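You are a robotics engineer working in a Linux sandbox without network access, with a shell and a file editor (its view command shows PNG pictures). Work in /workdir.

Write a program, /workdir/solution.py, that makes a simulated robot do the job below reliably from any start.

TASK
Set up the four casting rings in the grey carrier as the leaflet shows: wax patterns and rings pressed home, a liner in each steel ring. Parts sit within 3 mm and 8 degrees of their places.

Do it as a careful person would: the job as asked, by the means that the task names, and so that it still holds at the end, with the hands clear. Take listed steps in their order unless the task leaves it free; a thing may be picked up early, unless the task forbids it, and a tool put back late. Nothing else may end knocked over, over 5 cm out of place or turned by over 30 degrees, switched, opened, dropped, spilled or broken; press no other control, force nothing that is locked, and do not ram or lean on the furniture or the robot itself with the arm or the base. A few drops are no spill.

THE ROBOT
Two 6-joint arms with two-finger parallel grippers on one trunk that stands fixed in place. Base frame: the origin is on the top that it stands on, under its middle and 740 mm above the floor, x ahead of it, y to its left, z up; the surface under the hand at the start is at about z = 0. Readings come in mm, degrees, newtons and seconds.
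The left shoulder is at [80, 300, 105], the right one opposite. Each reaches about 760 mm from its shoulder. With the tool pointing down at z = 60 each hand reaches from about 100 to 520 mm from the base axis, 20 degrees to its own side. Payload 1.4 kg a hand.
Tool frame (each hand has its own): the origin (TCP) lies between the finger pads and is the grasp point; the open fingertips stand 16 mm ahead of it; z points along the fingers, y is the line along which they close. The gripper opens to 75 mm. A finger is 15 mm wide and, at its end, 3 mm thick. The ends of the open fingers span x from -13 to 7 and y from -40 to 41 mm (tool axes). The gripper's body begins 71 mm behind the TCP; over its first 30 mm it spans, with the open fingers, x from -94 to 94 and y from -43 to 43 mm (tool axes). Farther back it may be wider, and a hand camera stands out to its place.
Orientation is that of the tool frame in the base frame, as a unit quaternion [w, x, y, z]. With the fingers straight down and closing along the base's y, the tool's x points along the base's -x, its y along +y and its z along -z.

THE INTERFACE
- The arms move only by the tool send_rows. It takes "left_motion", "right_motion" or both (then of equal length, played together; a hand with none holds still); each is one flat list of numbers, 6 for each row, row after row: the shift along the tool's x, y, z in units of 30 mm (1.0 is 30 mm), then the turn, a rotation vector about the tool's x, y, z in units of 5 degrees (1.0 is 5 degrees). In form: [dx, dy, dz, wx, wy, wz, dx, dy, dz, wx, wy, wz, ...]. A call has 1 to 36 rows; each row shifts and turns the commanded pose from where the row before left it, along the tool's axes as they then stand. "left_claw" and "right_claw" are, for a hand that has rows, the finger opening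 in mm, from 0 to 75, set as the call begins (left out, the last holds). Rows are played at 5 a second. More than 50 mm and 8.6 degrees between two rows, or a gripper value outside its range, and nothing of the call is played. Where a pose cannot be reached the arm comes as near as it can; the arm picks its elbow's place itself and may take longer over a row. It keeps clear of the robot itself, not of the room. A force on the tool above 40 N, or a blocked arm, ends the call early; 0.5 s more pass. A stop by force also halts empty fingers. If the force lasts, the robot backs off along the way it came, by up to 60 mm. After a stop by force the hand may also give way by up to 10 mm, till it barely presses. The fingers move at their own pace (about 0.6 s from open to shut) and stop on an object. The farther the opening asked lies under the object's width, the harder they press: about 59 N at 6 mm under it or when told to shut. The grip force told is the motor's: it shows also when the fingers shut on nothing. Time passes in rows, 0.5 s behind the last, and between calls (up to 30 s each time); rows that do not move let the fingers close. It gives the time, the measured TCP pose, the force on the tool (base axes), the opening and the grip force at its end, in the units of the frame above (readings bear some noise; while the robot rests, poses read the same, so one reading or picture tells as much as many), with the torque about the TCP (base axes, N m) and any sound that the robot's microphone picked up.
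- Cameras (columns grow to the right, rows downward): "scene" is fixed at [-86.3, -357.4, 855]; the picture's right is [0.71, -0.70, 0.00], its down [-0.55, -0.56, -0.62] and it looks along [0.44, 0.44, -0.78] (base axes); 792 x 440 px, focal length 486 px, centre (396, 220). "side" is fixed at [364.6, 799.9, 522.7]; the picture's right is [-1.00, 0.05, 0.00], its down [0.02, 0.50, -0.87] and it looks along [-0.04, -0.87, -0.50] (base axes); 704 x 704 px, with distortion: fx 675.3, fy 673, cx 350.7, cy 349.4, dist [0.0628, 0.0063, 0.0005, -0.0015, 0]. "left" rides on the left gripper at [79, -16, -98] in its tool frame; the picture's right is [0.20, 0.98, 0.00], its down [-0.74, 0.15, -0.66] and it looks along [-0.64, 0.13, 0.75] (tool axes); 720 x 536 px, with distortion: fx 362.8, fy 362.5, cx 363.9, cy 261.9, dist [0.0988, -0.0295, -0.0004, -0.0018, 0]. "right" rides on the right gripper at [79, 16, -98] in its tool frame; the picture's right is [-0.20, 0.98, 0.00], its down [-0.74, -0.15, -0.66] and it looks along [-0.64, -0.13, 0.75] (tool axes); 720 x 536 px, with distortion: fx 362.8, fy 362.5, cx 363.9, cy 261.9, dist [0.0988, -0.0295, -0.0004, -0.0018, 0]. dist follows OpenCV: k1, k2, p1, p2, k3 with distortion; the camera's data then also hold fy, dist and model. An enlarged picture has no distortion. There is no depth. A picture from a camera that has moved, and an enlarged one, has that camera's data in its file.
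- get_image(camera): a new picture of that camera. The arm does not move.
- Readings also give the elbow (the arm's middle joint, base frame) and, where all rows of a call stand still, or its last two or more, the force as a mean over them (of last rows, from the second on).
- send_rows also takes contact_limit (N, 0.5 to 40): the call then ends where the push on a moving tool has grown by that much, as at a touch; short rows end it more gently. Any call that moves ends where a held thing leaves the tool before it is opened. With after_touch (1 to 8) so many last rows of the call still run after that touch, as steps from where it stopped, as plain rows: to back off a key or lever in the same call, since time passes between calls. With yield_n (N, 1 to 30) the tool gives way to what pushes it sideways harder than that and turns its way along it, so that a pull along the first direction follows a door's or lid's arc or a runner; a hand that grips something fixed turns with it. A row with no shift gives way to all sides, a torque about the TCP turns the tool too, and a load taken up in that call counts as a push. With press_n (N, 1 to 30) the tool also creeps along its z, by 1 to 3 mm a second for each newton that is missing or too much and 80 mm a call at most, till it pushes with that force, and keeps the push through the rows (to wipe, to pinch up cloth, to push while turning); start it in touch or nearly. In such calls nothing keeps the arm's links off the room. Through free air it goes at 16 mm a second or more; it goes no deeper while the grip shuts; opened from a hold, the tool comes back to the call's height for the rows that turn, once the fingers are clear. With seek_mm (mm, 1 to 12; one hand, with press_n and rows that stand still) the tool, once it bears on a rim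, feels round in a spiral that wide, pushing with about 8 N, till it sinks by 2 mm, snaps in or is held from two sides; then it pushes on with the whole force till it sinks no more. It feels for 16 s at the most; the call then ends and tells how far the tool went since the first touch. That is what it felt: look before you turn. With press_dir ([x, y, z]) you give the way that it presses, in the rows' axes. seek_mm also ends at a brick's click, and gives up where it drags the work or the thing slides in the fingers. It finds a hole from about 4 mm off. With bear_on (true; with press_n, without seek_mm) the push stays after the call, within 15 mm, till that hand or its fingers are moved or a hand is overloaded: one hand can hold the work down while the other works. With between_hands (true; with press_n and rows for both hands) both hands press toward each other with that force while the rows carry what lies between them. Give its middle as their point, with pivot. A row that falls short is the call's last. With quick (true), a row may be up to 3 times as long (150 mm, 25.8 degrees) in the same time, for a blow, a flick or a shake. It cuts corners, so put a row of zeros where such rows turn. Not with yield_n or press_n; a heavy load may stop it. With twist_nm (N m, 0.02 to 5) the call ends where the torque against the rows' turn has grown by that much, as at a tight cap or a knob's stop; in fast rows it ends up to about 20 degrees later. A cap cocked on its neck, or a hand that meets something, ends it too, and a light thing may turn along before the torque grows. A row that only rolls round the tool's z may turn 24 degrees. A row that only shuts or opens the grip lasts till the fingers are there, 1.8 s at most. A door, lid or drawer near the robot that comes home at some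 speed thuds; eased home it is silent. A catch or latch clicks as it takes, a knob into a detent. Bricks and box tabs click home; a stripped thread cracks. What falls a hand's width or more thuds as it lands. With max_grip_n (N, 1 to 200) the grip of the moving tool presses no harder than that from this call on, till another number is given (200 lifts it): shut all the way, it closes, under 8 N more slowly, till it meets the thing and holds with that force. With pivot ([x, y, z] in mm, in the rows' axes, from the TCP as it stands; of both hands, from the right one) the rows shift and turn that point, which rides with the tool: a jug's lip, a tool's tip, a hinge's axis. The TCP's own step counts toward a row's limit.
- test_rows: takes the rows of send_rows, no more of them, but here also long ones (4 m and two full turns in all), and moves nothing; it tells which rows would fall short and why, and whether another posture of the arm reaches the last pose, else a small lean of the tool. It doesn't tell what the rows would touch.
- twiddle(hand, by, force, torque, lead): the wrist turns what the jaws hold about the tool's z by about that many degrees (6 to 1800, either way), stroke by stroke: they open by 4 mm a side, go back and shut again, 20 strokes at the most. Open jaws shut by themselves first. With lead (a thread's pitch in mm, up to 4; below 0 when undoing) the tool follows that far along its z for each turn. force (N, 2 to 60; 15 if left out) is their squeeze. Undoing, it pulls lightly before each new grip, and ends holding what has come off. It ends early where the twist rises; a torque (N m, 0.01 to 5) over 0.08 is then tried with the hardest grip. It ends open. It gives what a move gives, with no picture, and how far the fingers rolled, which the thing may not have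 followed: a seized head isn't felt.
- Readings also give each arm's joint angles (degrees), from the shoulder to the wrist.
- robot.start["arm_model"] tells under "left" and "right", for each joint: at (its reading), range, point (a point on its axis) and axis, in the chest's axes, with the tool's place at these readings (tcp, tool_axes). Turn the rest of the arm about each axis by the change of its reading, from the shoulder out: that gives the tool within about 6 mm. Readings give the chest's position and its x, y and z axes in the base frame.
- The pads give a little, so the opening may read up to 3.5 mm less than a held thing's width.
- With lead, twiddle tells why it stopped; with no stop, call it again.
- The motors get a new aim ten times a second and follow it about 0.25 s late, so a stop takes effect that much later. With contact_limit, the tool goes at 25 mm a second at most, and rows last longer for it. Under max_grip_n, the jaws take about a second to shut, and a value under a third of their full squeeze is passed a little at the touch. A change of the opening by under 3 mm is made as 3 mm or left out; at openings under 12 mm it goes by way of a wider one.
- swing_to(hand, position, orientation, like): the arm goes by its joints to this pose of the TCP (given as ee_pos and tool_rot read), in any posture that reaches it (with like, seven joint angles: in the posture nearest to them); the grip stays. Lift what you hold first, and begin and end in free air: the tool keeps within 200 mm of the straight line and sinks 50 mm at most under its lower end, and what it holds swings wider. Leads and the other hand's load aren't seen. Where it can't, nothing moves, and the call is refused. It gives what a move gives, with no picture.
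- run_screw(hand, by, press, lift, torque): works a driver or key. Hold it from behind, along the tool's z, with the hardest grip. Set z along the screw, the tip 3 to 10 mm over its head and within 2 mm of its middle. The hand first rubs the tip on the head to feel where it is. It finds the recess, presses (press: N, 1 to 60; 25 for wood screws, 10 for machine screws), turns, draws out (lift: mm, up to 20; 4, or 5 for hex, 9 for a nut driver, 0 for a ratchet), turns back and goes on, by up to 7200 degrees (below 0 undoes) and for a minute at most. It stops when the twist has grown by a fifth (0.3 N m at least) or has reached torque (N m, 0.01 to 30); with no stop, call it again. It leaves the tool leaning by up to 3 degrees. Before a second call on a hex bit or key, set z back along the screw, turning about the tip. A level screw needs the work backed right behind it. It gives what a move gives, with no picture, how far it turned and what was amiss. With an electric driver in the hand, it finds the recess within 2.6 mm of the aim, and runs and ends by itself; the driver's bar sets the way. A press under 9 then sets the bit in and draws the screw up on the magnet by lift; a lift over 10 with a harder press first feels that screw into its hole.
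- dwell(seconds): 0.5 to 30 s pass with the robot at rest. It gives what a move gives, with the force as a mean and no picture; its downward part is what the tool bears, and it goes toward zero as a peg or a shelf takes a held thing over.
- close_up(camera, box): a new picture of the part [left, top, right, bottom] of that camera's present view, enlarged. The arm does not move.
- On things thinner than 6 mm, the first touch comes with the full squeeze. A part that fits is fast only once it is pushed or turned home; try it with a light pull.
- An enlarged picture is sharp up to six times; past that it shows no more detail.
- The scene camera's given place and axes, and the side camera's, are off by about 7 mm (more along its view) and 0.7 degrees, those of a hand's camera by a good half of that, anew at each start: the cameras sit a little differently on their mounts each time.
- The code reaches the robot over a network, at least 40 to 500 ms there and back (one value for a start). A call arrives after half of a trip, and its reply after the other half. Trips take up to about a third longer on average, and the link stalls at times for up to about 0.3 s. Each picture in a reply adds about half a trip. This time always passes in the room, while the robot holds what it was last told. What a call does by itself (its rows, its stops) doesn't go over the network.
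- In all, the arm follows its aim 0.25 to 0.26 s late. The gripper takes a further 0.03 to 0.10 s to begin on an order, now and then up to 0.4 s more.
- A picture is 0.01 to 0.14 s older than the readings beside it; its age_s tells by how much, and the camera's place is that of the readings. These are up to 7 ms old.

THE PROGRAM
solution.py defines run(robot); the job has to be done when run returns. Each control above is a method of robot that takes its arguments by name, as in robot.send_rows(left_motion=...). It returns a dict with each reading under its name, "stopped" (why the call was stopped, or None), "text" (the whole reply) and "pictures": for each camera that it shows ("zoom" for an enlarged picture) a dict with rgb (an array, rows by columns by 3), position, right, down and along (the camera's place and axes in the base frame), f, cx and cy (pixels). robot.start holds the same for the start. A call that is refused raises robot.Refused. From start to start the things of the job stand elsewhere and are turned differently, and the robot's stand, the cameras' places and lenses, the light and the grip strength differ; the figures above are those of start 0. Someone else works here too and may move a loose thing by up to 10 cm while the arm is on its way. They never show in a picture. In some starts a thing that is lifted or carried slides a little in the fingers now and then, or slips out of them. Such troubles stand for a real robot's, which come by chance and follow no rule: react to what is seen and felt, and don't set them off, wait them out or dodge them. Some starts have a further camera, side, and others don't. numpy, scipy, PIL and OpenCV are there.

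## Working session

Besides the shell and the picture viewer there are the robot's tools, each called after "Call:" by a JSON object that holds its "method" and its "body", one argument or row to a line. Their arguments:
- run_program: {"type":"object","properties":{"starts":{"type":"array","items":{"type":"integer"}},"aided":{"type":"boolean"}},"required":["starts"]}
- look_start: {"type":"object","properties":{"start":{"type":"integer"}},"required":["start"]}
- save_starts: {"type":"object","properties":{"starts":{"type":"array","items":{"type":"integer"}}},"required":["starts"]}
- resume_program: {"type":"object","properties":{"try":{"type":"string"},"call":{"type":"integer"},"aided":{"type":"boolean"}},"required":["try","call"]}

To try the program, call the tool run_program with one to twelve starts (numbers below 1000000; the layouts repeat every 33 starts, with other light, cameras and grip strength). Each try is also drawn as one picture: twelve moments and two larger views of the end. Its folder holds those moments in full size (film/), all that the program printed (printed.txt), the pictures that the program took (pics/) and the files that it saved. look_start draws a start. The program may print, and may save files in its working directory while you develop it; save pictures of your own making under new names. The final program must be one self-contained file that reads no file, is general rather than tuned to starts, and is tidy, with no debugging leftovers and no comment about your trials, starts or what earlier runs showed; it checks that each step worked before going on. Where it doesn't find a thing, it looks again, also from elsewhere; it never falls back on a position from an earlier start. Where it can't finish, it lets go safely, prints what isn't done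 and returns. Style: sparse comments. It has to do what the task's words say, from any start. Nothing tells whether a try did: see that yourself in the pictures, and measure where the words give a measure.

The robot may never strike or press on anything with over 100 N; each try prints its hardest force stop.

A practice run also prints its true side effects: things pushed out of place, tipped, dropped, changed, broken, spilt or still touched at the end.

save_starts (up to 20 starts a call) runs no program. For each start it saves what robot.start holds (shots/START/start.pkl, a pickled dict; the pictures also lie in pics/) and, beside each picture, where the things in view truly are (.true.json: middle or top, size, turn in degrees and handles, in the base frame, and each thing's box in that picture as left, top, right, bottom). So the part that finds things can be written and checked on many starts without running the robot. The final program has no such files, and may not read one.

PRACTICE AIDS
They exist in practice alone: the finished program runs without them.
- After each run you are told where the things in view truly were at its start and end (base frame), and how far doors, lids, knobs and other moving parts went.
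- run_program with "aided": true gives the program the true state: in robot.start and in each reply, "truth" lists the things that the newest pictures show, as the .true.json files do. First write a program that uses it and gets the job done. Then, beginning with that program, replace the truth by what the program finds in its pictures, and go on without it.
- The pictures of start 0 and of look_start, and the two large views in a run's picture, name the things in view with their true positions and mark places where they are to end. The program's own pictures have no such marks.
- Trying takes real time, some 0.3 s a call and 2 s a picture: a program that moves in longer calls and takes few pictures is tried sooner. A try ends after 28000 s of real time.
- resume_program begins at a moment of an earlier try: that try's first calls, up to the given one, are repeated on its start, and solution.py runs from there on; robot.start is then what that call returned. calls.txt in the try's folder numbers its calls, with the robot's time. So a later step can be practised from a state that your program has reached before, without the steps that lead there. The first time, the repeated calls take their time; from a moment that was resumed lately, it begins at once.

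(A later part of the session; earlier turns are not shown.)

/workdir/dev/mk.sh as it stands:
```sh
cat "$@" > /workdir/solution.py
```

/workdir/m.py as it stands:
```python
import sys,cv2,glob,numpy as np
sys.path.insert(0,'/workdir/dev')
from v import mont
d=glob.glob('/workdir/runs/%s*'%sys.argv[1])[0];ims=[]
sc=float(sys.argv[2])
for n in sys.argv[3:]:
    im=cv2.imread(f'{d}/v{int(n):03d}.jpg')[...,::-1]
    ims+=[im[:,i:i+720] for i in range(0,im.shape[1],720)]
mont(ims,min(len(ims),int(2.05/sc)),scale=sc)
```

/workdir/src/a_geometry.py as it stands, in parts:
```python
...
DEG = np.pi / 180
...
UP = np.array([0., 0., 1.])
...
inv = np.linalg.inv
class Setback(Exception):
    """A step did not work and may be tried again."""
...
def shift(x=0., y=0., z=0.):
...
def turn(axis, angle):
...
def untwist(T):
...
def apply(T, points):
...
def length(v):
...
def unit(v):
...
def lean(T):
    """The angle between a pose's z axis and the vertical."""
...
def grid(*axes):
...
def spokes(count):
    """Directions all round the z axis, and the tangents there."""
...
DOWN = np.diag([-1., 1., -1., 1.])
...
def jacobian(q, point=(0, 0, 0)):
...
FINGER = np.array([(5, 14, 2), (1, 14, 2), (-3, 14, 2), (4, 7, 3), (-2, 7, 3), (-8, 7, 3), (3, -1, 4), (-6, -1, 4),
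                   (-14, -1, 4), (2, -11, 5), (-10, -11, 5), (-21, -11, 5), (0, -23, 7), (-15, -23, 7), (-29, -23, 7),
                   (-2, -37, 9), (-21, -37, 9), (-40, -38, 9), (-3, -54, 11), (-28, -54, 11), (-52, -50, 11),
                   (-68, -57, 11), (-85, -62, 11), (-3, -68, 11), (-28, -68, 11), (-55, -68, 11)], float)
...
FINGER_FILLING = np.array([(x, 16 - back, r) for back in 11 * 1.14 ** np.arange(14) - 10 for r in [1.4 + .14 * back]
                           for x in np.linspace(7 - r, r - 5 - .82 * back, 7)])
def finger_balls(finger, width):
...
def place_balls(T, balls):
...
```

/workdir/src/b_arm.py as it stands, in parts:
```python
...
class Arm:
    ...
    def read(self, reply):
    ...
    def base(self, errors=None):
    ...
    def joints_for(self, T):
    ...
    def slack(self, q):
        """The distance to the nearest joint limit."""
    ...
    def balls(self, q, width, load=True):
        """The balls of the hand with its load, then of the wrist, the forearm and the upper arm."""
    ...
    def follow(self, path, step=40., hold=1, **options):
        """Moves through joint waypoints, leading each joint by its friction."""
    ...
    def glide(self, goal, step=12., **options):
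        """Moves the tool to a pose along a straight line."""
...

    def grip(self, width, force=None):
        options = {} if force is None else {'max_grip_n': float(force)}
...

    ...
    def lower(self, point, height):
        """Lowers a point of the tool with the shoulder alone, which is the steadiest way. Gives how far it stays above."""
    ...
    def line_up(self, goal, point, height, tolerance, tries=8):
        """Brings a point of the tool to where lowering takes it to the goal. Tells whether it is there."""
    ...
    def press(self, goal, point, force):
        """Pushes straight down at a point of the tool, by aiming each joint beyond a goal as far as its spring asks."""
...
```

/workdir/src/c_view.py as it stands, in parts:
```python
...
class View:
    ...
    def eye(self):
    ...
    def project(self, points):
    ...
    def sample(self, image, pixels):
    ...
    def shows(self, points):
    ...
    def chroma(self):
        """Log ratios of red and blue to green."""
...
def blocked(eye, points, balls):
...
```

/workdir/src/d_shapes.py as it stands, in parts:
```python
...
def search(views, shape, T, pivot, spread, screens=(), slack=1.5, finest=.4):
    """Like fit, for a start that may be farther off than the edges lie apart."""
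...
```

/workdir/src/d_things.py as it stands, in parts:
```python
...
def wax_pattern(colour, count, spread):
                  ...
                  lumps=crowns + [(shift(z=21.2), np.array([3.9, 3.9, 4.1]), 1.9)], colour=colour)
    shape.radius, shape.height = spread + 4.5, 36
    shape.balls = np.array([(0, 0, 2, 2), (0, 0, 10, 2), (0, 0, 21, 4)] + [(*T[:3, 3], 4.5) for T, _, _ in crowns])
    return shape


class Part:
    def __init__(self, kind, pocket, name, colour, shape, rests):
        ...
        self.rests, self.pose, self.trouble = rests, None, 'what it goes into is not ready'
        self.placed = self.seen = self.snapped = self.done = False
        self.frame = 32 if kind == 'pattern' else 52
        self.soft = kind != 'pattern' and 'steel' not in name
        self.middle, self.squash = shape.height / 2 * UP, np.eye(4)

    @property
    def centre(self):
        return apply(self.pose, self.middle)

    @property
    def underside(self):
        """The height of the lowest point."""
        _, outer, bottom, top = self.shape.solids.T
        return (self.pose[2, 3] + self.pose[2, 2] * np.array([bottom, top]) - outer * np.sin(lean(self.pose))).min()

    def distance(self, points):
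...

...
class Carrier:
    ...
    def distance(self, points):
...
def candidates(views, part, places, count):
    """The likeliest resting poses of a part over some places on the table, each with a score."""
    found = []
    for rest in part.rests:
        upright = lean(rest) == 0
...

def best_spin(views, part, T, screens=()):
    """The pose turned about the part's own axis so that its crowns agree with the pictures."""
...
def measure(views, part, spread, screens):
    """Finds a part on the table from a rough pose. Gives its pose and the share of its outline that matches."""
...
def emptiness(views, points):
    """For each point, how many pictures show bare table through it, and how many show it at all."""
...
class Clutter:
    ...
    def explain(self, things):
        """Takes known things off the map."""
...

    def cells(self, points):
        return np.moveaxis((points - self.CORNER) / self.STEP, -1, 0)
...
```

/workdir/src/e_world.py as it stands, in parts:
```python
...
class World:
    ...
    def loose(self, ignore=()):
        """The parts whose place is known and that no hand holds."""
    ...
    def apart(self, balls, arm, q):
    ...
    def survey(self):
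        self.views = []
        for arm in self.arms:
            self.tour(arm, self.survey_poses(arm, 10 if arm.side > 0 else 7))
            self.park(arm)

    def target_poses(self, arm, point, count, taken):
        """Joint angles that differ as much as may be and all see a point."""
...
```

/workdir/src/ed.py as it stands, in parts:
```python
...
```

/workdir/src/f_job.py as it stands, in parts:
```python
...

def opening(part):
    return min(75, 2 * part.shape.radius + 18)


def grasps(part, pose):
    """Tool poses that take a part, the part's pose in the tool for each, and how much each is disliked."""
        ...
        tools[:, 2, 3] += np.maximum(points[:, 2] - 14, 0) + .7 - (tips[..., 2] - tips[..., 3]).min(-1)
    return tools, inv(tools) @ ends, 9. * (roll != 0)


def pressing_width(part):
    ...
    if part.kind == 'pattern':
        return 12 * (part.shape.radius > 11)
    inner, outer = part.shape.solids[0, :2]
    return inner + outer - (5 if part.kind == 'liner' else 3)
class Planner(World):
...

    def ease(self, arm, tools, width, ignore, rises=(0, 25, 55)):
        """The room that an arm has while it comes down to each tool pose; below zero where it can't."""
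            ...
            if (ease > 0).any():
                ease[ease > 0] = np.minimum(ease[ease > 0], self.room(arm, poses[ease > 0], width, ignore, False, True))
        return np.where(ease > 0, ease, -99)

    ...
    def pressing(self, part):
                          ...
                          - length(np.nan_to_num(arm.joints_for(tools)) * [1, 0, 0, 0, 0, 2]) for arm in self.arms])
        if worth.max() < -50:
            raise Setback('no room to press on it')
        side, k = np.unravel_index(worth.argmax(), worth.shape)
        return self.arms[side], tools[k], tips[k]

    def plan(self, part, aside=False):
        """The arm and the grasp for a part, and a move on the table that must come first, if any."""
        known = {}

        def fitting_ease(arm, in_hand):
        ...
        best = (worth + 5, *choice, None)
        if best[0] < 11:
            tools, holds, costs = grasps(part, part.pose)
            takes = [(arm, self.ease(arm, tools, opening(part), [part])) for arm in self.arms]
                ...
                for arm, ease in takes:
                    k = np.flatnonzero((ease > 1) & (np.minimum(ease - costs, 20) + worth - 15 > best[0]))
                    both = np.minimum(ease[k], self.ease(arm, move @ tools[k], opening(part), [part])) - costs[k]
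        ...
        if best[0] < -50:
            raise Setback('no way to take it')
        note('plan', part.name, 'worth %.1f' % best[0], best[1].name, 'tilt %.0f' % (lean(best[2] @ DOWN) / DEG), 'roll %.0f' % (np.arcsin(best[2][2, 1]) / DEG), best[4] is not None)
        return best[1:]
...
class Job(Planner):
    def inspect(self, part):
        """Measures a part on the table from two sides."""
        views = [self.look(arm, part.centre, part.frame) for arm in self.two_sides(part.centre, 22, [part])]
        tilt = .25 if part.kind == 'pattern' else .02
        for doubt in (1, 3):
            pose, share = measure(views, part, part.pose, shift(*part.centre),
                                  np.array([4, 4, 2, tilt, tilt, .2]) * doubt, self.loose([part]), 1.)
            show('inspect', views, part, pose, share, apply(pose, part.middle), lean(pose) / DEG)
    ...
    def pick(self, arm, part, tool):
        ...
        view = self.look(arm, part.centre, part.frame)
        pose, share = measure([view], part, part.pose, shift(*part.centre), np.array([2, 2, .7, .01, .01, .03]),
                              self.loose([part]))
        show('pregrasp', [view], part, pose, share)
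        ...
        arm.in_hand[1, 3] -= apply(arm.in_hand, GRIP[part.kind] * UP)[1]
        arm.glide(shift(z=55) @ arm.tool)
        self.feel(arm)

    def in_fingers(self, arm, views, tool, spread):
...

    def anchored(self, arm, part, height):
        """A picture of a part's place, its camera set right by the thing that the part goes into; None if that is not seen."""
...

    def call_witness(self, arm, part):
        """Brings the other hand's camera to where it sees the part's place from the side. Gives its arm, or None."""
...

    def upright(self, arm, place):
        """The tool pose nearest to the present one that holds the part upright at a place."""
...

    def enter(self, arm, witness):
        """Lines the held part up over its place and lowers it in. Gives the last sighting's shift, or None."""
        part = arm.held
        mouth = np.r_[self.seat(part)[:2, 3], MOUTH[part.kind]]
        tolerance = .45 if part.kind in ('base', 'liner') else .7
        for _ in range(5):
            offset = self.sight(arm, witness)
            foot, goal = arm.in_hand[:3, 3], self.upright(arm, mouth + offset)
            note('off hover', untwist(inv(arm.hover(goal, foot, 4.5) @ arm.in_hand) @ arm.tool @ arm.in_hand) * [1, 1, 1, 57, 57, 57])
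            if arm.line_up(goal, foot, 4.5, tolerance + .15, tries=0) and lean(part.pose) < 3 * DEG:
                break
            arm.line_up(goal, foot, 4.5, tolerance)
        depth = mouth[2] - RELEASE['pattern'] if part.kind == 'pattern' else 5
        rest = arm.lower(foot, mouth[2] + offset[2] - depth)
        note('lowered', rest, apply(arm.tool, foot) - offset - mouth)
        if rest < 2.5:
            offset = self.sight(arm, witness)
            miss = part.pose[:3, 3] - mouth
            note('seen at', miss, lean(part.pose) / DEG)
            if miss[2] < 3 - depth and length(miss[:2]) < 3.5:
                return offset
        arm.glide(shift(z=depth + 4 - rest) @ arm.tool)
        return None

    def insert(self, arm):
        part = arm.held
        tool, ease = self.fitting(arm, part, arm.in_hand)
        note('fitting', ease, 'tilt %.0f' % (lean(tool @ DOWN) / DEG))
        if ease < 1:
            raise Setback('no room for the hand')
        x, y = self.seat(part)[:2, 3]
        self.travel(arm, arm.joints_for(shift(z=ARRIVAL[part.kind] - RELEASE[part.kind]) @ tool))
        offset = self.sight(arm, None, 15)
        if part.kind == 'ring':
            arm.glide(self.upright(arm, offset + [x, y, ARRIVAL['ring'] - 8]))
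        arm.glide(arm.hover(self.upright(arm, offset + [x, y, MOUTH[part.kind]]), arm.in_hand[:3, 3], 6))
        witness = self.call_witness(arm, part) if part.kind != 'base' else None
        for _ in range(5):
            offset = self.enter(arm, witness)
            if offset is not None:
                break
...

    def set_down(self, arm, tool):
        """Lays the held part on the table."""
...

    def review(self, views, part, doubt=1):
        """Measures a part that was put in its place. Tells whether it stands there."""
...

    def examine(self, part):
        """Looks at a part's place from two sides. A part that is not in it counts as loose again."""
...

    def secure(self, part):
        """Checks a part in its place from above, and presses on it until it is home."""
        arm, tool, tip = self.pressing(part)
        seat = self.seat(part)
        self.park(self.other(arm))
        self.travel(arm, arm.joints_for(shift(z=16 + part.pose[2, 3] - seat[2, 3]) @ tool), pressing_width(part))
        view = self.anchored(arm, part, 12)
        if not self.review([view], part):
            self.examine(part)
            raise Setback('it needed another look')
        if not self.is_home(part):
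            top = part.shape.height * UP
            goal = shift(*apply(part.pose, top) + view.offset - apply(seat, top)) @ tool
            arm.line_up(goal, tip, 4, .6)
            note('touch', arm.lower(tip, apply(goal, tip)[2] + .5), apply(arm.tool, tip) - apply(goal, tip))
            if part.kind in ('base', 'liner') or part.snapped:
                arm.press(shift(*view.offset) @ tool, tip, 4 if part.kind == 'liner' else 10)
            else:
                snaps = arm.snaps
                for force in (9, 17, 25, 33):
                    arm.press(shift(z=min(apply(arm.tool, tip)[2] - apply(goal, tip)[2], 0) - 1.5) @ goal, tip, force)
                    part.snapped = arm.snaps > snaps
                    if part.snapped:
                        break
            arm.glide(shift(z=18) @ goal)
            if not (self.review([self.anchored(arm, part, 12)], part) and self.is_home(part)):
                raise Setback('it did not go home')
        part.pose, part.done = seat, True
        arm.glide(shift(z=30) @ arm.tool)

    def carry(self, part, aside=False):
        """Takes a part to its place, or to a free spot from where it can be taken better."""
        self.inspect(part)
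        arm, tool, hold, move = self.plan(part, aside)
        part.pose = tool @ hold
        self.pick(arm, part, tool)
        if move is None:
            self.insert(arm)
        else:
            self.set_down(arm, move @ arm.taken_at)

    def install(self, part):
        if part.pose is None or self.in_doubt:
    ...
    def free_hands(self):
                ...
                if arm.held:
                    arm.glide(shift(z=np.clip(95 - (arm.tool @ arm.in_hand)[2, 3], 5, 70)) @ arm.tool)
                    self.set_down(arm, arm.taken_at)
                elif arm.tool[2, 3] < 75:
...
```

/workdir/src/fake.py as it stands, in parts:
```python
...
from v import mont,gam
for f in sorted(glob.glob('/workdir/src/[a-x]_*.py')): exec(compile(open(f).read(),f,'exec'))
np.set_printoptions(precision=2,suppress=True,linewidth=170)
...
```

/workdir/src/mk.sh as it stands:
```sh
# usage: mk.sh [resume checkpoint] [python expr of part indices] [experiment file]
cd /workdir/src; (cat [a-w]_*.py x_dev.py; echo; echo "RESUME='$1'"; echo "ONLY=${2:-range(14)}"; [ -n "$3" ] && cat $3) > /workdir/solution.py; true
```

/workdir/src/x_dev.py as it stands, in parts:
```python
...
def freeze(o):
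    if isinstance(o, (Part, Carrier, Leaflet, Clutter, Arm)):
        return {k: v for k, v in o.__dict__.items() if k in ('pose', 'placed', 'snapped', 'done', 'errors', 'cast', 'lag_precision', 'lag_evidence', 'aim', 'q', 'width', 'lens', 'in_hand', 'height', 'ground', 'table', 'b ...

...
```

View /workdir/m1.png

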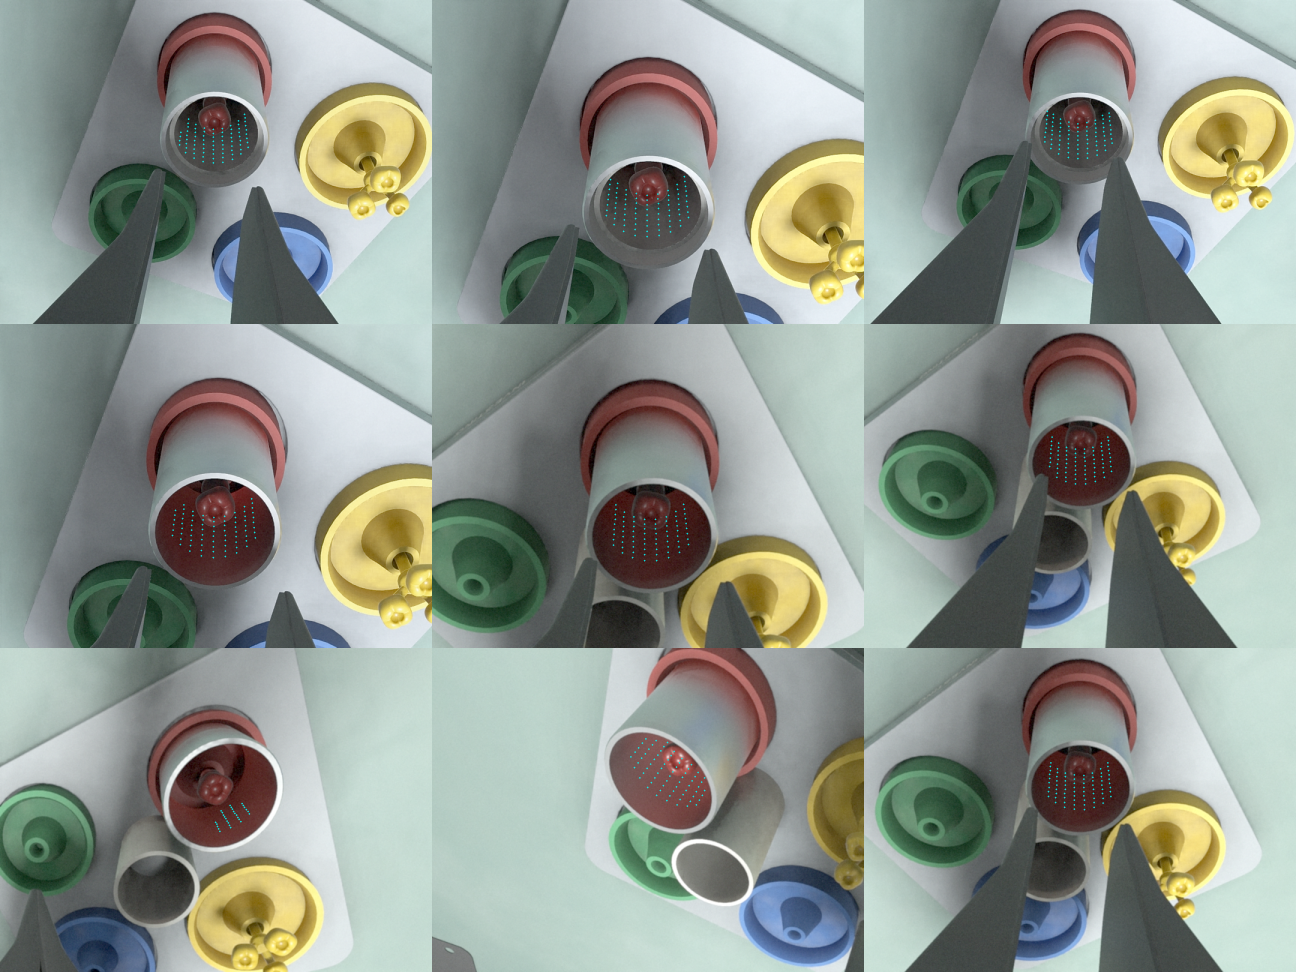

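```bash
cd /workdir; cat > e1.py <<'E'
import sys;sys.path.insert(0,'/workdir/src')
from ed import *
sub('b_arm.py','''    def grip(self, width''','''    def rise(self, height):
        """Lifts the tool straight up as far as it can go, and the rest of the way with the shoulder."""
        path = self.joints_for(shift(z=np.linspace(0, height, int(height / 12) + 2)[1:]) @ self.tool)
        within = np.logical_and.accumulate(self.slack(path) > min(0, self.slack(self.q) - DEG))
        path = list(path[within])
        if not within.all():
            q = path[-1] if path else self.q
            path.append(q + height * (1 - within.mean()) / jacobian(q)[2, 1] * np.eye(6)[1])
        self.follow(path)

    def grip(self, width''')
sub('d_things.py','''    shape.radius, shape.height = spread + 4.5, 36
''','''    shape.radius, shape.height, shape.crowns = 5 + .77 * spread, 36, np.array([T[:3, 3] for T, _, _ in crowns])
''',''' + [(*T[:3, 3], 4.5) for T, _, _ in crowns])''',''' + [(*crown, 4.5) for crown in shape.crowns])''',
'''        self.placed = self.seen = self.snapped = self.done = False
        self.frame = 32 if kind == 'pattern' else 52
''','''        self.placed = self.seen = self.snapped = self.doubted = self.done = False
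        self.frame, self.clearance, self.cleared = 32 if kind == 'pattern' else 52, 9, 0
''','''    @property
    def underside(self):
        """The height of the lowest point."""
''','''    @property
    def opening(self):
        return min(75, 2 * (self.shape.radius + self.clearance))

    @property
    def underside(self):
        """The height of the lowest point."""
        if self.kind == 'pattern':
            return (apply(self.pose, self.shape.balls[:, :3])[:, 2] - self.shape.balls[:, 3]).min()
''')
s=open('/workdir/src/f_job.py').read()
s=s.replace('''def opening(part):
    return min(75, 2 * part.shape.radius + 18)


''','').replace('opening(part)','part.opening')
open('/workdir/src/f_job.py','w').write(s)
sub('f_job.py',
'''    return tools, inv(tools) @ ends, 9. * (roll != 0)
''','''    stem_hidden = (part.kind == 'pattern') * np.maximum(tilt + 87 - lean(pose) / DEG - 36, 0)
    return tools, inv(tools) @ ends, 9 * (roll != 0) + stem_hidden / 3
''',
'''        return 12 * (part.shape.radius > 11)
''','''        return max(0, 2 * part.shape.crowns[0, 0] - 3)
''',
'''    def ease(self, arm, tools, width, ignore, rises=(0, 25, 55)):''','''    def ease(self, arm, tools, width, ignore, rises=(0, 25, 55), leeway=0):''',
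'''                ease[ease > 0] = np.minimum(ease[ease > 0], self.room(arm, poses[ease > 0], width, ignore, False, True))
''','''                room = self.room(arm, poses[ease > 0], width, ignore, False, True)
                ease[ease > 0] = np.minimum(ease[ease > 0], room + leeway)
''',
'''        if worth.max() < -50:
            raise Setback('no room to press on it')
''','''        if worth.max() < -50:
            raise Setback('no room to press on it')
        if part.kind == 'pattern':
            crowns = part.shape.crowns @ part.pose[:3, :3].T
            for side in (-1, 1):
                fingertips = side * part.shape.crowns[0, 0] * tools[:, None, :2, 1]
                worth -= 2 * length(fingertips - (crowns - crowns.mean(0))[:, :2]).min(-1)
''',
'''    def plan(self, part, aside=False):
        """The arm and the grasp for a part, and a move on the table that must come first, if any."""
        known = {}
''','''    def plan(self, part, aside, clearance, leeway=0):
        """The arm and the grasp for a part, and a move on the table that must come first, if any. None if there is no way."""
        known, part.clearance = {}, clearance
''',
'''        if best[0] < 11:
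''','''        if best[0] < 14:
''',
'''self.ease(arm, tools, part.opening, [part])) for arm in self.arms]
            for move in self.free_moves(part):
                worth = direct(move @ part.pose, 8)[0]
                worth = max(worth, -12)
''','''self.ease(arm, tools, part.opening, [part], leeway=leeway)) for arm in self.arms]
            most = max((ease - costs).max() for _, ease in takes)
            for move in self.free_moves(part):
                if best[0] > most - 1:
                    break
                worth = max(direct(move @ part.pose, 8)[0], -12)
''',
'''np.minimum(ease - costs, 20) + worth - 15''','''ease - costs + worth - 15''',
'''            raise Setback('no way to take it')
        note('plan\'''','''            return None
        note('plan\'''',
'''best[4] is not None)''','''best[4] is not None, clearance, leeway)''',
'''measure(views, part, part.pose, shift(*part.centre),
                                  np.array([4, 4, 2, tilt, tilt, .2]) * doubt, self.loose([part]), 1.)''',
'''measure(views, part, np.array([4, 4, 2, tilt, tilt, .2]) * doubt, self.loose([part]))''',
'''measure([view], part, part.pose, shift(*part.centre), np.array([2, 2, .7, .01, .01, .03]),
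                              self.loose([part]))''','''search([view], part.shape, part.pose, shift(*part.centre), [2, 2, .7, .01, .01, .03],
                             self.loose([part]), 2.)''',
'''        arm.glide(shift(z=55) @ arm.tool)
        self.feel(arm)
''','''        arm.rise(55)
        if part.kind != 'pattern':
            view = self.look(arm, apply(arm.tool @ arm.in_hand, part.middle), 45)
            self.in_fingers(arm, [view], arm.tool, np.array([2, 1, 2, .03, .06, .03]))
''')
cut('f_job.py','''        found = []
        for doubt in ([1, 1''','''    def anchored(''','''        start, pivot = tool @ arm.in_hand @ part.squash, tool @ shift(*apply(arm.in_hand, GRIP[part.kind] * UP))
        pose, share = search(views, part.shape, start, pivot, spread, self.loose(), 1.3)
        if share < .75:
            slid = search(views, part.shape, start, pivot, np.maximum(spread, [4, 1, 4, .04, .14, .04]), self.loose(), 2.5)
            pose, share = slid if slid[1] > share + .05 else (pose, share)
        pose = pose @ inv(part.squash)
        show('held', views, part, pose, share, untwist(inv(pivot) @ pose @ inv(arm.in_hand) @ inv(tool) @ pivot) * [1, 1, 1, 57, 57, 57], screens=self.loose())
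        if share < .4:
            raise Setback('it cannot be made out in the fingers')
        arm.in_hand, part.pose = inv(tool) @ pose, pose

''')
cut('f_job.py','''    def call_witness(''','''    def upright(''','''    def call_witness(self, arm, part, tool):
        """Brings the other hand's camera to where it sees from the side how a part is set in. Gives its arm, or None."""
        other, mouth = self.other(arm), np.r_[self.seat(part)[:2, 3], MOUTH[part.kind]]
        hover = shift(z=mouth[2] - RELEASE[part.kind] + 5) @ tool
        try:
            q, eyes, worth = self.viewpoints(other, mouth, 14, [p for p in self.parts if p.pocket == part.pocket])
            rays = unit(mouth - eyes)
            worth += length(np.cross(rays, unit(mouth - (hover @ arm.mount)[:3, 3]))) - 1.5 * abs(rays[:, 2] + .55)
            hand = np.vstack([place_balls(hover, finger_balls(FINGER_FILLING, arm.width)),
                              arm.balls(arm.joints_for(hover), arm.width, load=False)]) + [0, 0, 0, 2]
            foot = mouth + grid([-.8, 0, .8], [-.8, 0, .8], [0, 1]) * [part.shape.radius, part.shape.radius, 22]
            worth -= [2 * blocked(eye, foot, hand).mean() for eye in eyes]
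            for rise in (0, 35, 65):
                worth[~(self.apart(other.balls(q, 0), arm, arm.joints_for(shift(z=rise) @ tool)) > 35)] = -9
            if worth.max() > -8:
                self.travel(other, q[worth.argmax()], 0)
                note('witness', eyes[worth.argmax()] - mouth, worth.max())
                return other
        except Setback:
            pass
        return None

    def sight(self, arm, witness, height=5, spread=(1.2, 1, 1.2, .02, .03, .02)):
        """Measures the held part against its place. Gives the shift from the pictures to the arm's reckoning."""
        part = arm.held
        part.pose = arm.tool @ arm.in_hand
        views = [self.anchored(each, part, height) for each in (arm, witness) if each]
        if not views[0]:
            self.in_doubt = True
            raise Setback('its place is not where it was')
        self.in_fingers(arm, [view for view in views if view], shift(*-views[0].offset) @ arm.tool, spread)
        return views[0].offset

''')
cut('f_job.py','''    def enter(''','''    def set_down(''','''    def enter(self, arm, witness):
        """Lines the held part up over its place and lowers it in. Tells whether it is in."""
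        part = arm.held
        mouth = np.r_[self.seat(part)[:2, 3], MOUTH[part.kind]]
        tolerance = .45 if part.kind in ('base', 'liner') else .7
        # The foot comes down along an arc, which crosses the axis at the first of these depths and ends at the second.
        crossing, depth = (2.5, mouth[2] - RELEASE['pattern']) if part.kind == 'pattern' else (0, 5)
        for _ in range(5):
            offset = self.sight(arm, witness)
            foot, goal = arm.in_hand[:3, 3], self.upright(arm, mouth + offset - crossing * UP)
            note('off hover', untwist(inv(arm.hover(goal, foot, 4.5 + crossing) @ arm.in_hand) @ arm.tool @ arm.in_hand) * [1, 1, 1, 57, 57, 57])
            if arm.line_up(goal, foot, 4.5 + crossing, tolerance + .15, tries=0) and lean(part.pose) < 3 * DEG:
                break
            arm.line_up(goal, foot, 4.5 + crossing, tolerance)
        rest = arm.lower(foot, mouth[2] + offset[2] - depth)
        note('lowered', rest, apply(arm.tool, foot) - offset - mouth)
        offset = self.sight(arm, witness)
        miss = part.pose[:3, 3] - mouth
        note('seen at', miss, lean(part.pose) / DEG)
        inside = miss[2] < 2.5 - depth and length(miss[:2]) < 3.5
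        if inside and part.kind in ('ring', 'liner'):
            goal = self.upright(arm, offset + [*mouth[:2], RELEASE[part.kind]])
            fingers = place_balls(goal, finger_balls(FINGER, arm.width))
            spare = (fingers[:, 2] - fingers[:, 3]).min() - offset[2] - mouth[2] - 3
            arm.glide(shift(z=max(0, -spare)) @ goal, step=6)
            part.pose = shift(*-offset) @ arm.tool @ arm.in_hand
            if part.kind == 'liner':
                self.sight(arm, witness)
                note('seen at', part.pose[:3, 3] - mouth, lean(part.pose) / DEG)
                inside = part.pose[2, 3] < mouth[2] - 12
        if not inside:
            arm.rise(max(mouth[2] + 5 - part.pose[2, 3], 4))
        return inside

    def insert(self, arm):
        part = arm.held
        tool, ease = self.fitting(arm, part, arm.in_hand)
        note('fitting', ease, 'tilt %.0f' % (lean(tool @ DOWN) / DEG))
        if ease < 1:
            raise Setback('no room for the hand')
        x, y = self.seat(part)[:2, 3]
        self.travel(arm, arm.joints_for(shift(z=ARRIVAL[part.kind] - RELEASE[part.kind]) @ tool))
        witness = self.call_witness(arm, part, tool) if part.kind != 'base' else None
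        offset = self.sight(arm, witness, 22, (2, 1, 2, .06, .06, .06))
        if part.kind == 'ring':
            arm.glide(self.upright(arm, offset + [x, y, ARRIVAL['ring'] - 8]))
        arm.glide(arm.hover(self.upright(arm, offset + [x, y, MOUTH[part.kind]]), arm.in_hand[:3, 3], 6))
        if not any(self.enter(arm, witness) for _ in range(5)):
            raise Setback('it does not go in')
        part.placed, part.doubted = True, False
        self.let_go(arm)

    def let_go(self, arm):
        if arm.held:
            arm.held.squash, arm.held = np.eye(4), None
        arm.grip(min(75, arm.width + 13), 200)
        arm.rise(60)

''')
cut('f_job.py','''    def review(''','''    def examine(''','''    def is_lined(self, views, liner):
        """Whether a steel ring is dull inside. A bare one mirrors the colour of its base."""
        seat = self.seat(liner)
        wall = apply(seat, ((liner.shape.radius - 1.5) * spokes(24)[0] + np.arange(20, 47, 3)[:, None, None] * UP).reshape(-1, 3))
        samples = []
        for view in views:
            top = wall + (view.eye - wall) * (MOUTH['liner'] - wall[:, 2:]) / (view.eye[2] - wall[:, 2:])
            seen = view.shows(wall) & (length((top - seat[:3, 3])[:, :2]) < liner.shape.radius - 2.5)
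            samples += list(view.sample(view.chroma(), view.project(wall[seen])) - view.arm.cast)
        note('lined', len(samples), np.median(samples, 0) if samples else None)
        return len(samples) > 10 and length(np.median(samples, 0)) < .4

    def review(self, views, part, doubt=1):
        """Measures a part that was put in its place. Tells whether it stands there."""
        seat, views = self.seat(part), [view for view in views if view]
        if not views or part.kind == 'liner' and not self.is_lined(views, part):
            return False
        screens, pivot = self.loose([part]) + [self.carrier], shift(*seat[:2, 3], MOUTH[part.kind] - 4)
        spread = np.array([.7, .7, 1.5, .09, .09, .15] if part.kind == 'pattern' else [.7, .7, 1.5, .04, .04, .001]) * doubt
        starts = [best_spin(views, part, seat, screens), shift(z=seat[2, 3] + 1 - part.pose[2, 3]) @ part.pose]
        pose, share = max((search(views, part.shape, start, pivot, spread, screens, 1.3) for start in starts),
                          key=lambda pair: pair[1])
        miss = pose[:3, 3] - seat[:3, 3]
        show('review', views, part, pose, share, miss, lean(pose) / DEG, screens=screens)
        if share < .45:
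            return False
        part.pose, part.seen = pose, True
        return length(miss[:2]) < 3 and miss[2] < RELEASE[part.kind] - SEAT[part.kind] + 4 and lean(pose) < 15 * DEG

''')
cut('f_job.py','''    def secure(''','''    def install(''','''    def secure(self, part):
        """Checks a part in its place from above, and presses on it until it is home."""
        seat = self.seat(part)
        for examined in (part.doubted, True):
            part.doubted = True
            if examined:
                self.examine(part)
            arm, tool, tip = self.pressing(part)
            self.park(self.other(arm))
            self.travel(arm, arm.joints_for(shift(z=18 + part.pose[2, 3] - seat[2, 3]) @ tool), pressing_width(part))
            view = self.anchored(arm, part, 12)
            if view and (examined or self.review([view], part)):
                break
        else:
            raise Setback('its place cannot be seen from above')
        if not self.is_home(part):
            top = part.shape.height * UP
            goal, centred = shift(*apply(part.pose, top) + view.offset - apply(seat, top)) @ tool, shift(*view.offset) @ tool
            arm.line_up(goal, tip, 4, .6)
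            note('touch', arm.lower(tip, apply(goal, tip)[2] + .5), apply(arm.tool, tip) - apply(goal, tip))
            if part.kind in ('base', 'liner') or part.snapped:
                arm.press(centred, tip, 4 if part.kind == 'liner' else 10)
            else:
                snaps = arm.snaps
                for force in (9, 17, 25, 33):
                    sunk = min(apply(arm.tool, tip)[2] - apply(centred, tip)[2], 1)
                    arm.press(shift(z=max(sunk, -4) - 1.5) @ centred, tip, force)
                    part.snapped = arm.snaps > snaps
                    if part.snapped:
                        break
            arm.glide(shift(z=18) @ goal)
            standing = part.kind == 'pattern' or self.review([self.anchored(arm, part, 12)], part)
            if not (standing and self.is_home(part)):
                raise Setback('it did not go home')
        spin = np.arctan2(part.pose[1, 0], part.pose[0, 0])
        part.pose, part.done, part.doubted = seat @ turn(Z, spin), True, False
        arm.rise(30)

    def carry(self, part, aside=False):
        """Takes a part to its place, or to a free spot from where it can be taken better."""
        self.inspect(part)
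        plan = self.plan(part, aside, 9) or self.plan(part, aside, 4.5)
        neighbours = [p for p in self.loose([part]) if not p.placed and length(p.centre - part.centre) < 110]
        if not plan and neighbours and not aside and part.cleared < 3:
            part.cleared += 1
            return self.carry(min(neighbours, key=lambda p: length(p.centre - part.centre)), True)
        plan = plan or self.plan(part, aside, 4.5, 4)
        if not plan:
            raise Setback('no way to take it')
        arm, tool, hold, move = plan
        part.pose = tool @ hold
        self.pick(arm, part, tool)
        if move is None:
            self.insert(arm)
        else:
            self.set_down(arm, move @ arm.taken_at)

''')
sub('f_job.py','''                    arm.glide(shift(z=np.clip(95 - (arm.tool @ arm.in_hand)[2, 3], 5, 70)) @ arm.tool)
''','''                    arm.rise(np.clip(80 - (arm.tool @ arm.in_hand)[2, 3], 5, 70))
''')
sub('x_dev.py',"'snapped', 'done',","'snapped', 'done', 'doubted', 'fingertip',")
E
python3 e1.py; cat > t6.py <<'E'
exec(open('/workdir/src/fake.py').read())
import time
w=world('027_start0',586);V,p,T,S=shot(w,'027_start0',127);p.pose=T
p.pose,sh=measure(V,p,np.array([4,4,2,.25,.25,.2]),[])
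for a in ((9,0),(4.5,0),(4.5,4)):
    t=time.time();print(w.plan(p,False,*a) is None,time.time()-t)
for p in w.parts[4:8]:
    p.pose=w.seat(p)@turn(Z,.5);a,tool,tip=w.pressing(p);print(p.name,p.shape.radius,pressing_width(p),a.name,np.arctan2(tool[1,1],tool[0,1])/DEG,np.arctan2(p.pose[1,0],p.pose[0,0])/DEG,tip)
E
python3 t6.py
```

```text
True 1.3086705207824707
True 1.4117791652679443
True 1.3815925121307373
red wax pattern 5.0 0 left 39.99999999999999 28.64788975654116 [ 1.  0. 16.]
green wax pattern 9.774000000000001 9.4 right -150.00000000000003 28.64788975654116 [ 1.  0. 16.]
yellow wax pattern 10.929 12.4 left 20.000000000000014 28.64788975654116 [ 1.  0. 16.]
blue wax pattern 12.161000000000001 15.600000000000001 right 30.00000000000001 28.64788975654116 [ 1.  0. 16.]
```

```bash
cd /workdir; cat > t6.py <<'E'
exec(open('/workdir/src/fake.py').read())
w=world('027_start0',586);V,p,T,S=shot(w,'027_start0',127);p.pose=T
p.pose,sh=measure(V,p,np.array([4,4,2,.25,.25,.2]),[]);p.clearance=4.5
tools,holds,costs=grasps(p,p.pose)
a=w.arms[0]
q=np.array([a.joints_for(shift(z=r)@tools) for r in (0,25,55)])
sl=a.slack(q).min(0)/DEG
for k in np.flatnonzero(sl>3):
    b=a.balls(q[0,k],p.opening,False);d={}
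    for t in [w.clutter,w.carrier]+w.leaflets+w.loose([p]):
        g=(t.distance(b[:,:3])-b[:,3])[:-3]
        if g.min()<6:d[getattr(t,'name',type(t).__name__)]=(round(g.min(),1),int(g.argmin()),b[g.argmin()])
    print(k,'%.0f'%sl[k],'tilt %.0f'%(lean(tools[k]@DOWN)/DEG),costs[k],'%.1f'%w.room(a,q[0,k],p.opening,[p],False,True),d)
i,j=((np.array([450,280])-w.clutter.CORNER[:2])/5).astype(int)
print(w.clutter.ground[i-8:i+8,j,0],w.clutter.ground[i,j-6:j+8,1]);print(w.clutter.height[i-8:i+8,j-6:j+8].astype(int));print(apply(p.pose,p.shape.balls[:,:3]))
E
python3 t6.py; python3 m.py 027_start0 .9 127
```

```text
0 41 tilt 45 0.0 -5.5 {'Clutter': (np.float64(-5.5), 6, array([453.33, 269.89,   8.37,   3.  ]))}
1 46 tilt 47 9.0 -5.6 {'Clutter': (np.float64(-5.6), 12, array([452.73, 266.31,  13.35,   4.  ]))}
2 40 tilt 47 9.0 -4.5 {'Clutter': (np.float64(-4.5), 0, array([454.07, 270.89,   8.66,   2.  ]))}
3 55 tilt 30 0.0 -5.5 {'Clutter': (np.float64(-5.5), 6, array([453.26, 269.88,   9.28,   3.  ]))}
4 49 tilt 33 9.0 -4.6 {'Clutter': (np.float64(-4.6), 6, array([455.87, 269.53,   7.99,   3.  ]))}
5 56 tilt 33 9.0 -4.5 {'Clutter': (np.float64(-4.5), 0, array([453.39, 270.81,  10.01,   2.  ]))}
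6 33 tilt 15 0.0 -5.5 {'Clutter': (np.float64(-5.5), 6, array([453.78, 269.94,   9.74,   3.  ]))}
7 27 tilt 21 9.0 -5.3 {'Clutter': (np.float64(-5.3), 6, array([455.16, 269.44,   8.3 ,   3.  ]))}
8 34 tilt 21 9.0 -4.5 {'Clutter': (np.float64(-4.5), 0, array([453.28, 270.8 ,  10.85,   2.  ]))}
9 10 tilt 0 0.0 -5.5 {'Clutter': (np.float64(-5.5), 6, array([454.83, 270.06,   9.71,   3.  ]))}
10 4 tilt 15 9.0 -10.1 {'Clutter': (np.float64(-5.5), 6, array([454.9 , 269.41,   8.23,   3.  ])), 'Leaflet': (np.float64(-10.1), 77, array([576.96, 240.35, 176.15,  36.  ]))}
11 11 tilt 15 9.0 -4.5 {'Clutter': (np.float64(-4.5), 0, array([453.73, 270.85,  11.13,   2.  ]))}
[410. 415. 420. 425. 430. 435. 440. 445. 450. 455. 460. 465. 470. 475. 480. 485.] [250. 255. 260. 265. 270. 275. 280. 285. 290. 295. 300. 305. 310. 315.]
[[ 0  0  0  0  0  0  0  0  0  0  0  0  0  0]
 [27 27 22 17  0  0  0  0  0  0  0  0  0  0]
 [27 27 22 17  0  0  0  0  0  0  0  0  0  0]
 [27 27 22 17  0  0  0  0  0  0  0  0  0  0]
 [27 27 22 17 12  0  0  0  0  0  0  0  0  0]
 [27 27 22 17 12  0  0  0  0  0  0  0  0  0]
 [22 22 22 17 12  0  0  0  0  0  0  0  0  0]
 [22 22 22 17 12 12  0  0  0  0  0  0  0  0]
 [17 17 17 17 12 12  0  0  0  0  0  0  0  0]
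 [ 7  7  7 12 12 12  0  0  0  0  0  0  0  0]
 [ 0  0  0  0  0  0  0  0  0  0  0  0  0  0]
 [ 0  0  0  0  0  0  0  0  0  0  0  0  0  0]
 [ 0  0  0  0  0  0  0  0  0  0  0  0  0  0]
 [ 0  0  0  0  0  0  0  0  0  0  0  0  0  0]
 [ 0  0  0  0  0  0  0  0  0  0  0  0  0  0]
 [ 0  0  0  0  0  0  0  0  0  0  0  0  0  0]]
[[431.28 286.56   2.28]
 [438.82 287.43   4.79]
 [449.2  288.62   8.24]
 [459.23 282.49  17.47]
 [463.16 284.33   5.05]
 [461.24 297.27   6.36]
 [457.32 295.44  18.78]]
```

View /workdir/m1.png

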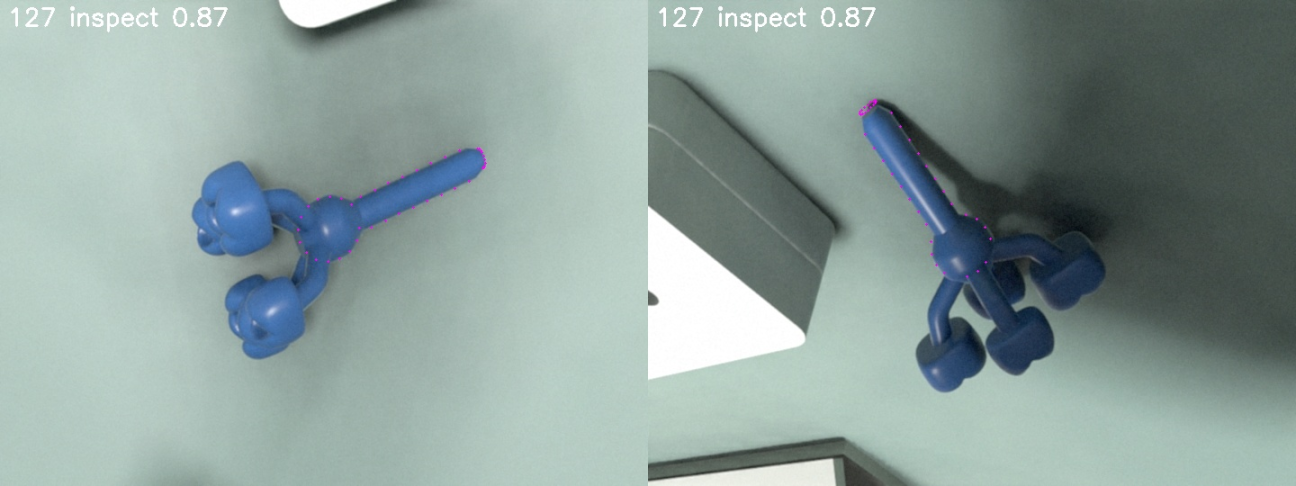

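```bash
cd /workdir; cat > e1.py <<'E'
import sys;sys.path.insert(0,'/workdir/src')
from ed import *
sub('d_things.py','''    def cells(self, points):''','''    def carve(self, views):
        """Lowers the map where closer pictures show bare table through it."""
        taken = self.height > 0
        levels = self.CORNER[2] + self.STEP * np.arange(22)
        empty, _ = emptiness(views, (self.ground[taken][:, None] + levels[:, None] * UP).reshape(-1, 3))
        self.height[taken] = (levels * (empty.reshape(-1, 22) == 0) * (levels <= self.height[taken][:, None])).max(-1)
        self.explain([])

    def cells(self, points):''')
sub('f_job.py','''        views = [self.look(arm, part.centre, part.frame) for arm in self.two_sides(part.centre, 22, [part])]
''','''        views = []
        for arm in self.two_sides(part.centre, 22, [part]):
            views.append(self.look(arm, part.centre, part.frame))
            if self.clutter.distance(part.centre[None])[0] < 70:
                self.clutter.carve([self.look(arm, part.centre, 130)])
''')
E
python3 e1.py; sed -i 's/^tools,holds,costs=grasps/w.clutter.carve(V);tools,holds,costs=grasps/' t6.py; echo "print(w.plan(p,False,9) is None,w.plan(p,False,4.5) is None)" >> t6.py; python3 t6.py | cut -c1-110 | tail -38; sh src/mk.sh /workdir/runs/027_start0/ck404.pkl; (nohup sh -c 'for i in 1 2 3 4 5 6; do sleep 100; top -b -n1 | head -14; done' > top.txt 2>&1 &)
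```

```text
1 46 tilt 47 9.0 -4.0 {'Clutter': (np.float64(-4.0), 18, array([447.18, 262.29,  20.74,   5.  ]))}
2 40 tilt 47 9.0 5.7 {'Clutter': (np.float64(5.7), 12, array([444.74, 272.18,  20.62,   4.  ]))}
3 55 tilt 30 0.0 1.6 {'Clutter': (np.float64(1.6), 18, array([446.22, 267.47,  25.87,   5.  ]))}
4 49 tilt 33 9.0 -0.9 {'Clutter': (np.float64(-0.9), 18, array([449.87, 262.59,  23.69,   5.  ]))}
5 56 tilt 33 9.0 6.2 {}
6 33 tilt 15 0.0 3.5 {'Clutter': (np.float64(3.5), 12, array([452.77, 269.02,  17.72,   4.  ]))}
7 27 tilt 21 9.0 1.6 {'Clutter': (np.float64(1.6), 12, array([454.51, 266.51,  15.83,   4.  ]))}
8 34 tilt 21 9.0 6.9 {}
9 10 tilt 0 0.0 4.9 {'Clutter': (np.float64(4.9), 12, array([455.91, 269.38,  17.71,   4.  ]))}
10 4 tilt 15 9.0 -10.1 {'Clutter': (np.float64(2.9), 12, array([456.22, 266.7 ,  15.75,   4.  ])), 'Leaflet': 
11 11 tilt 15 9.0 7.2 {}
[410. 415. 420. 425. 430. 435. 440. 445. 450. 455. 460. 465. 470. 475. 480. 485.] [250. 255. 260. 265. 270. 27
[[ 0  0  0  0  0  0  0  0  0  0  0  0  0  0]
 [27 27 22  0  0  0  0  0  0  0  0  0  0  0]
 [27 27 22  0  0  0  0  0  0  0  0  0  0  0]
 [27 27 22  0  0  0  0  0  0  0  0  0  0  0]
 [27 27 22  0  0  0  0  0  0  0  0  0  0  0]
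 [27 27 22  0  0  0  0  0  0  0  0  0  0  0]
 [22 22 22  0  0  0  0  0  0  0  0  0  0  0]
 [22 22 22  0  0  0  0  0  0  0  0  0  0  0]
 [17 17 17  0  0  0  0  0  0  0  0  0  0  0]
 [ 0  0  0  0  0  0  0  0  0  0  0  0  0  0]
 [ 0  0  0  0  0  0  0  0  0  0  0  0  0  0]
 [ 0  0  0  0  0  0  0  0  0  0  0  0  0  0]
 [ 0  0  0  0  0  0  0  0  0  0  0  0  0  0]
 [ 0  0  0  0  0  0  0  0  0  0  0  0  0  0]
 [ 0  0  0  0  0  0  0  0  0  0  0  0  0  0]
 [ 0  0  0  0  0  0  0  0  0  0  0  0  0  0]]
[[431.28 286.56   2.28]
 [438.82 287.43   4.79]
 [449.2  288.62   8.24]
 [459.23 282.49  17.47]
 [463.16 284.33   5.05]
 [461.24 297.27   6.36]
 [457.32 295.44  18.78]]
plan blue wax pattern worth 1.9 left tilt 0 roll 0 True 9 0
plan blue wax pattern worth 4.9 left tilt 0 roll 0 True 4.5 0
False False
```

Call:
{"method": "resume_program", "body": {
  "try": "027_start0",
  "call": 404
}}

```text
start 0: the program ran to its end; ended at 3378 s after 1969 calls; force stops 0; side effects: none; picture: runs/028_start0/film.png
truly, at the start (base frame, mm): ring carrier middle [255.0, 19.0, 7.0], turned -95.0 degrees; red sprue base middle [139.0, 183.0, 11.0], turned 15.0 degrees; small ring liner middle [411.0, -13.0, 25.0], turned -34.0 degrees; green sprue base middle [348.0, 161.0, 11.0], turned -32.0 degrees; yellow sprue base middle [270.0, 302.0, 11.0], turned 79.0 degrees; blue sprue base middle [249.0, 145.0, 11.0], turned -90.0 degrees; large ring liner middle [410.0, -181.0, 25.0], turned -113.0 degrees; red wax pattern middle [361.0, 310.0, 4.0], turned -158.0 degrees; small steel ring middle [183.0, -115.0, 17.0], turned -75.0 degrees; green wax pattern middle [554.0, 286.0, 4.0], turned 41.0 degrees; green silicone ring middle [385.0, -84.0, 20.0], turned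 52.0 degrees; yellow wax pattern middle [409.0, 51.0, 6.0], turned -55.0 degrees; yellow silicone ring middle [207.0, -226.0, 27.0], turned -127.0 degrees; blue wax pattern middle [440.0, 285.0, 7.0], turned 82.0 degrees; large steel ring middle [403.0, -268.0, 27.0], turned -160.0 degrees; green post middle [442.0, -338.0, 53.0], turned -90.0 degrees
truly, at the end (base frame, mm): ring carrier middle [256.0, 19.0, 7.0], turned -95.0 degrees; red sprue base middle [222.0, 59.0, 19.0], turned -80.0 degrees; small ring liner middle [222.0, 60.0, 39.0], turned 12.0 degrees; green sprue base middle [216.0, -14.0, 19.0], turned -54.0 degrees; yellow sprue base middle [293.0, 52.0, 19.0], turned 19.0 degrees; blue sprue base middle [286.0, -21.0, 19.0], turned -52.0 degrees; large ring liner middle [452.0, -168.0, 22.0], turned -86.0 degrees; red wax pattern middle [222.0, 59.0, 38.0], turned 128.0 degrees; small steel ring middle [222.0, 59.0, 41.0], turned 172.0 degrees; green wax pattern middle [216.0, -15.0, 38.0], turned -146.0 degrees; green silicone ring middle [216.0, -14.0, 41.0], turned 5.0 degrees; yellow wax pattern middle [292.0, 51.0, 38.0], turned -117.0 degrees; yellow silicone ring middle [293.0, 52.0, 41.0], turned -156.0 degrees; blue wax pattern middle [286.0, -21.0, 38.0], turned -26.0 degrees; large steel ring middle [286.0, -21.0, 41.0], turned -122.0 degrees; black mounting plate middle [249.0, -450.0, 6.0], turned -90.0 degrees
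Not done: the large ring liner (it does not go in).
```

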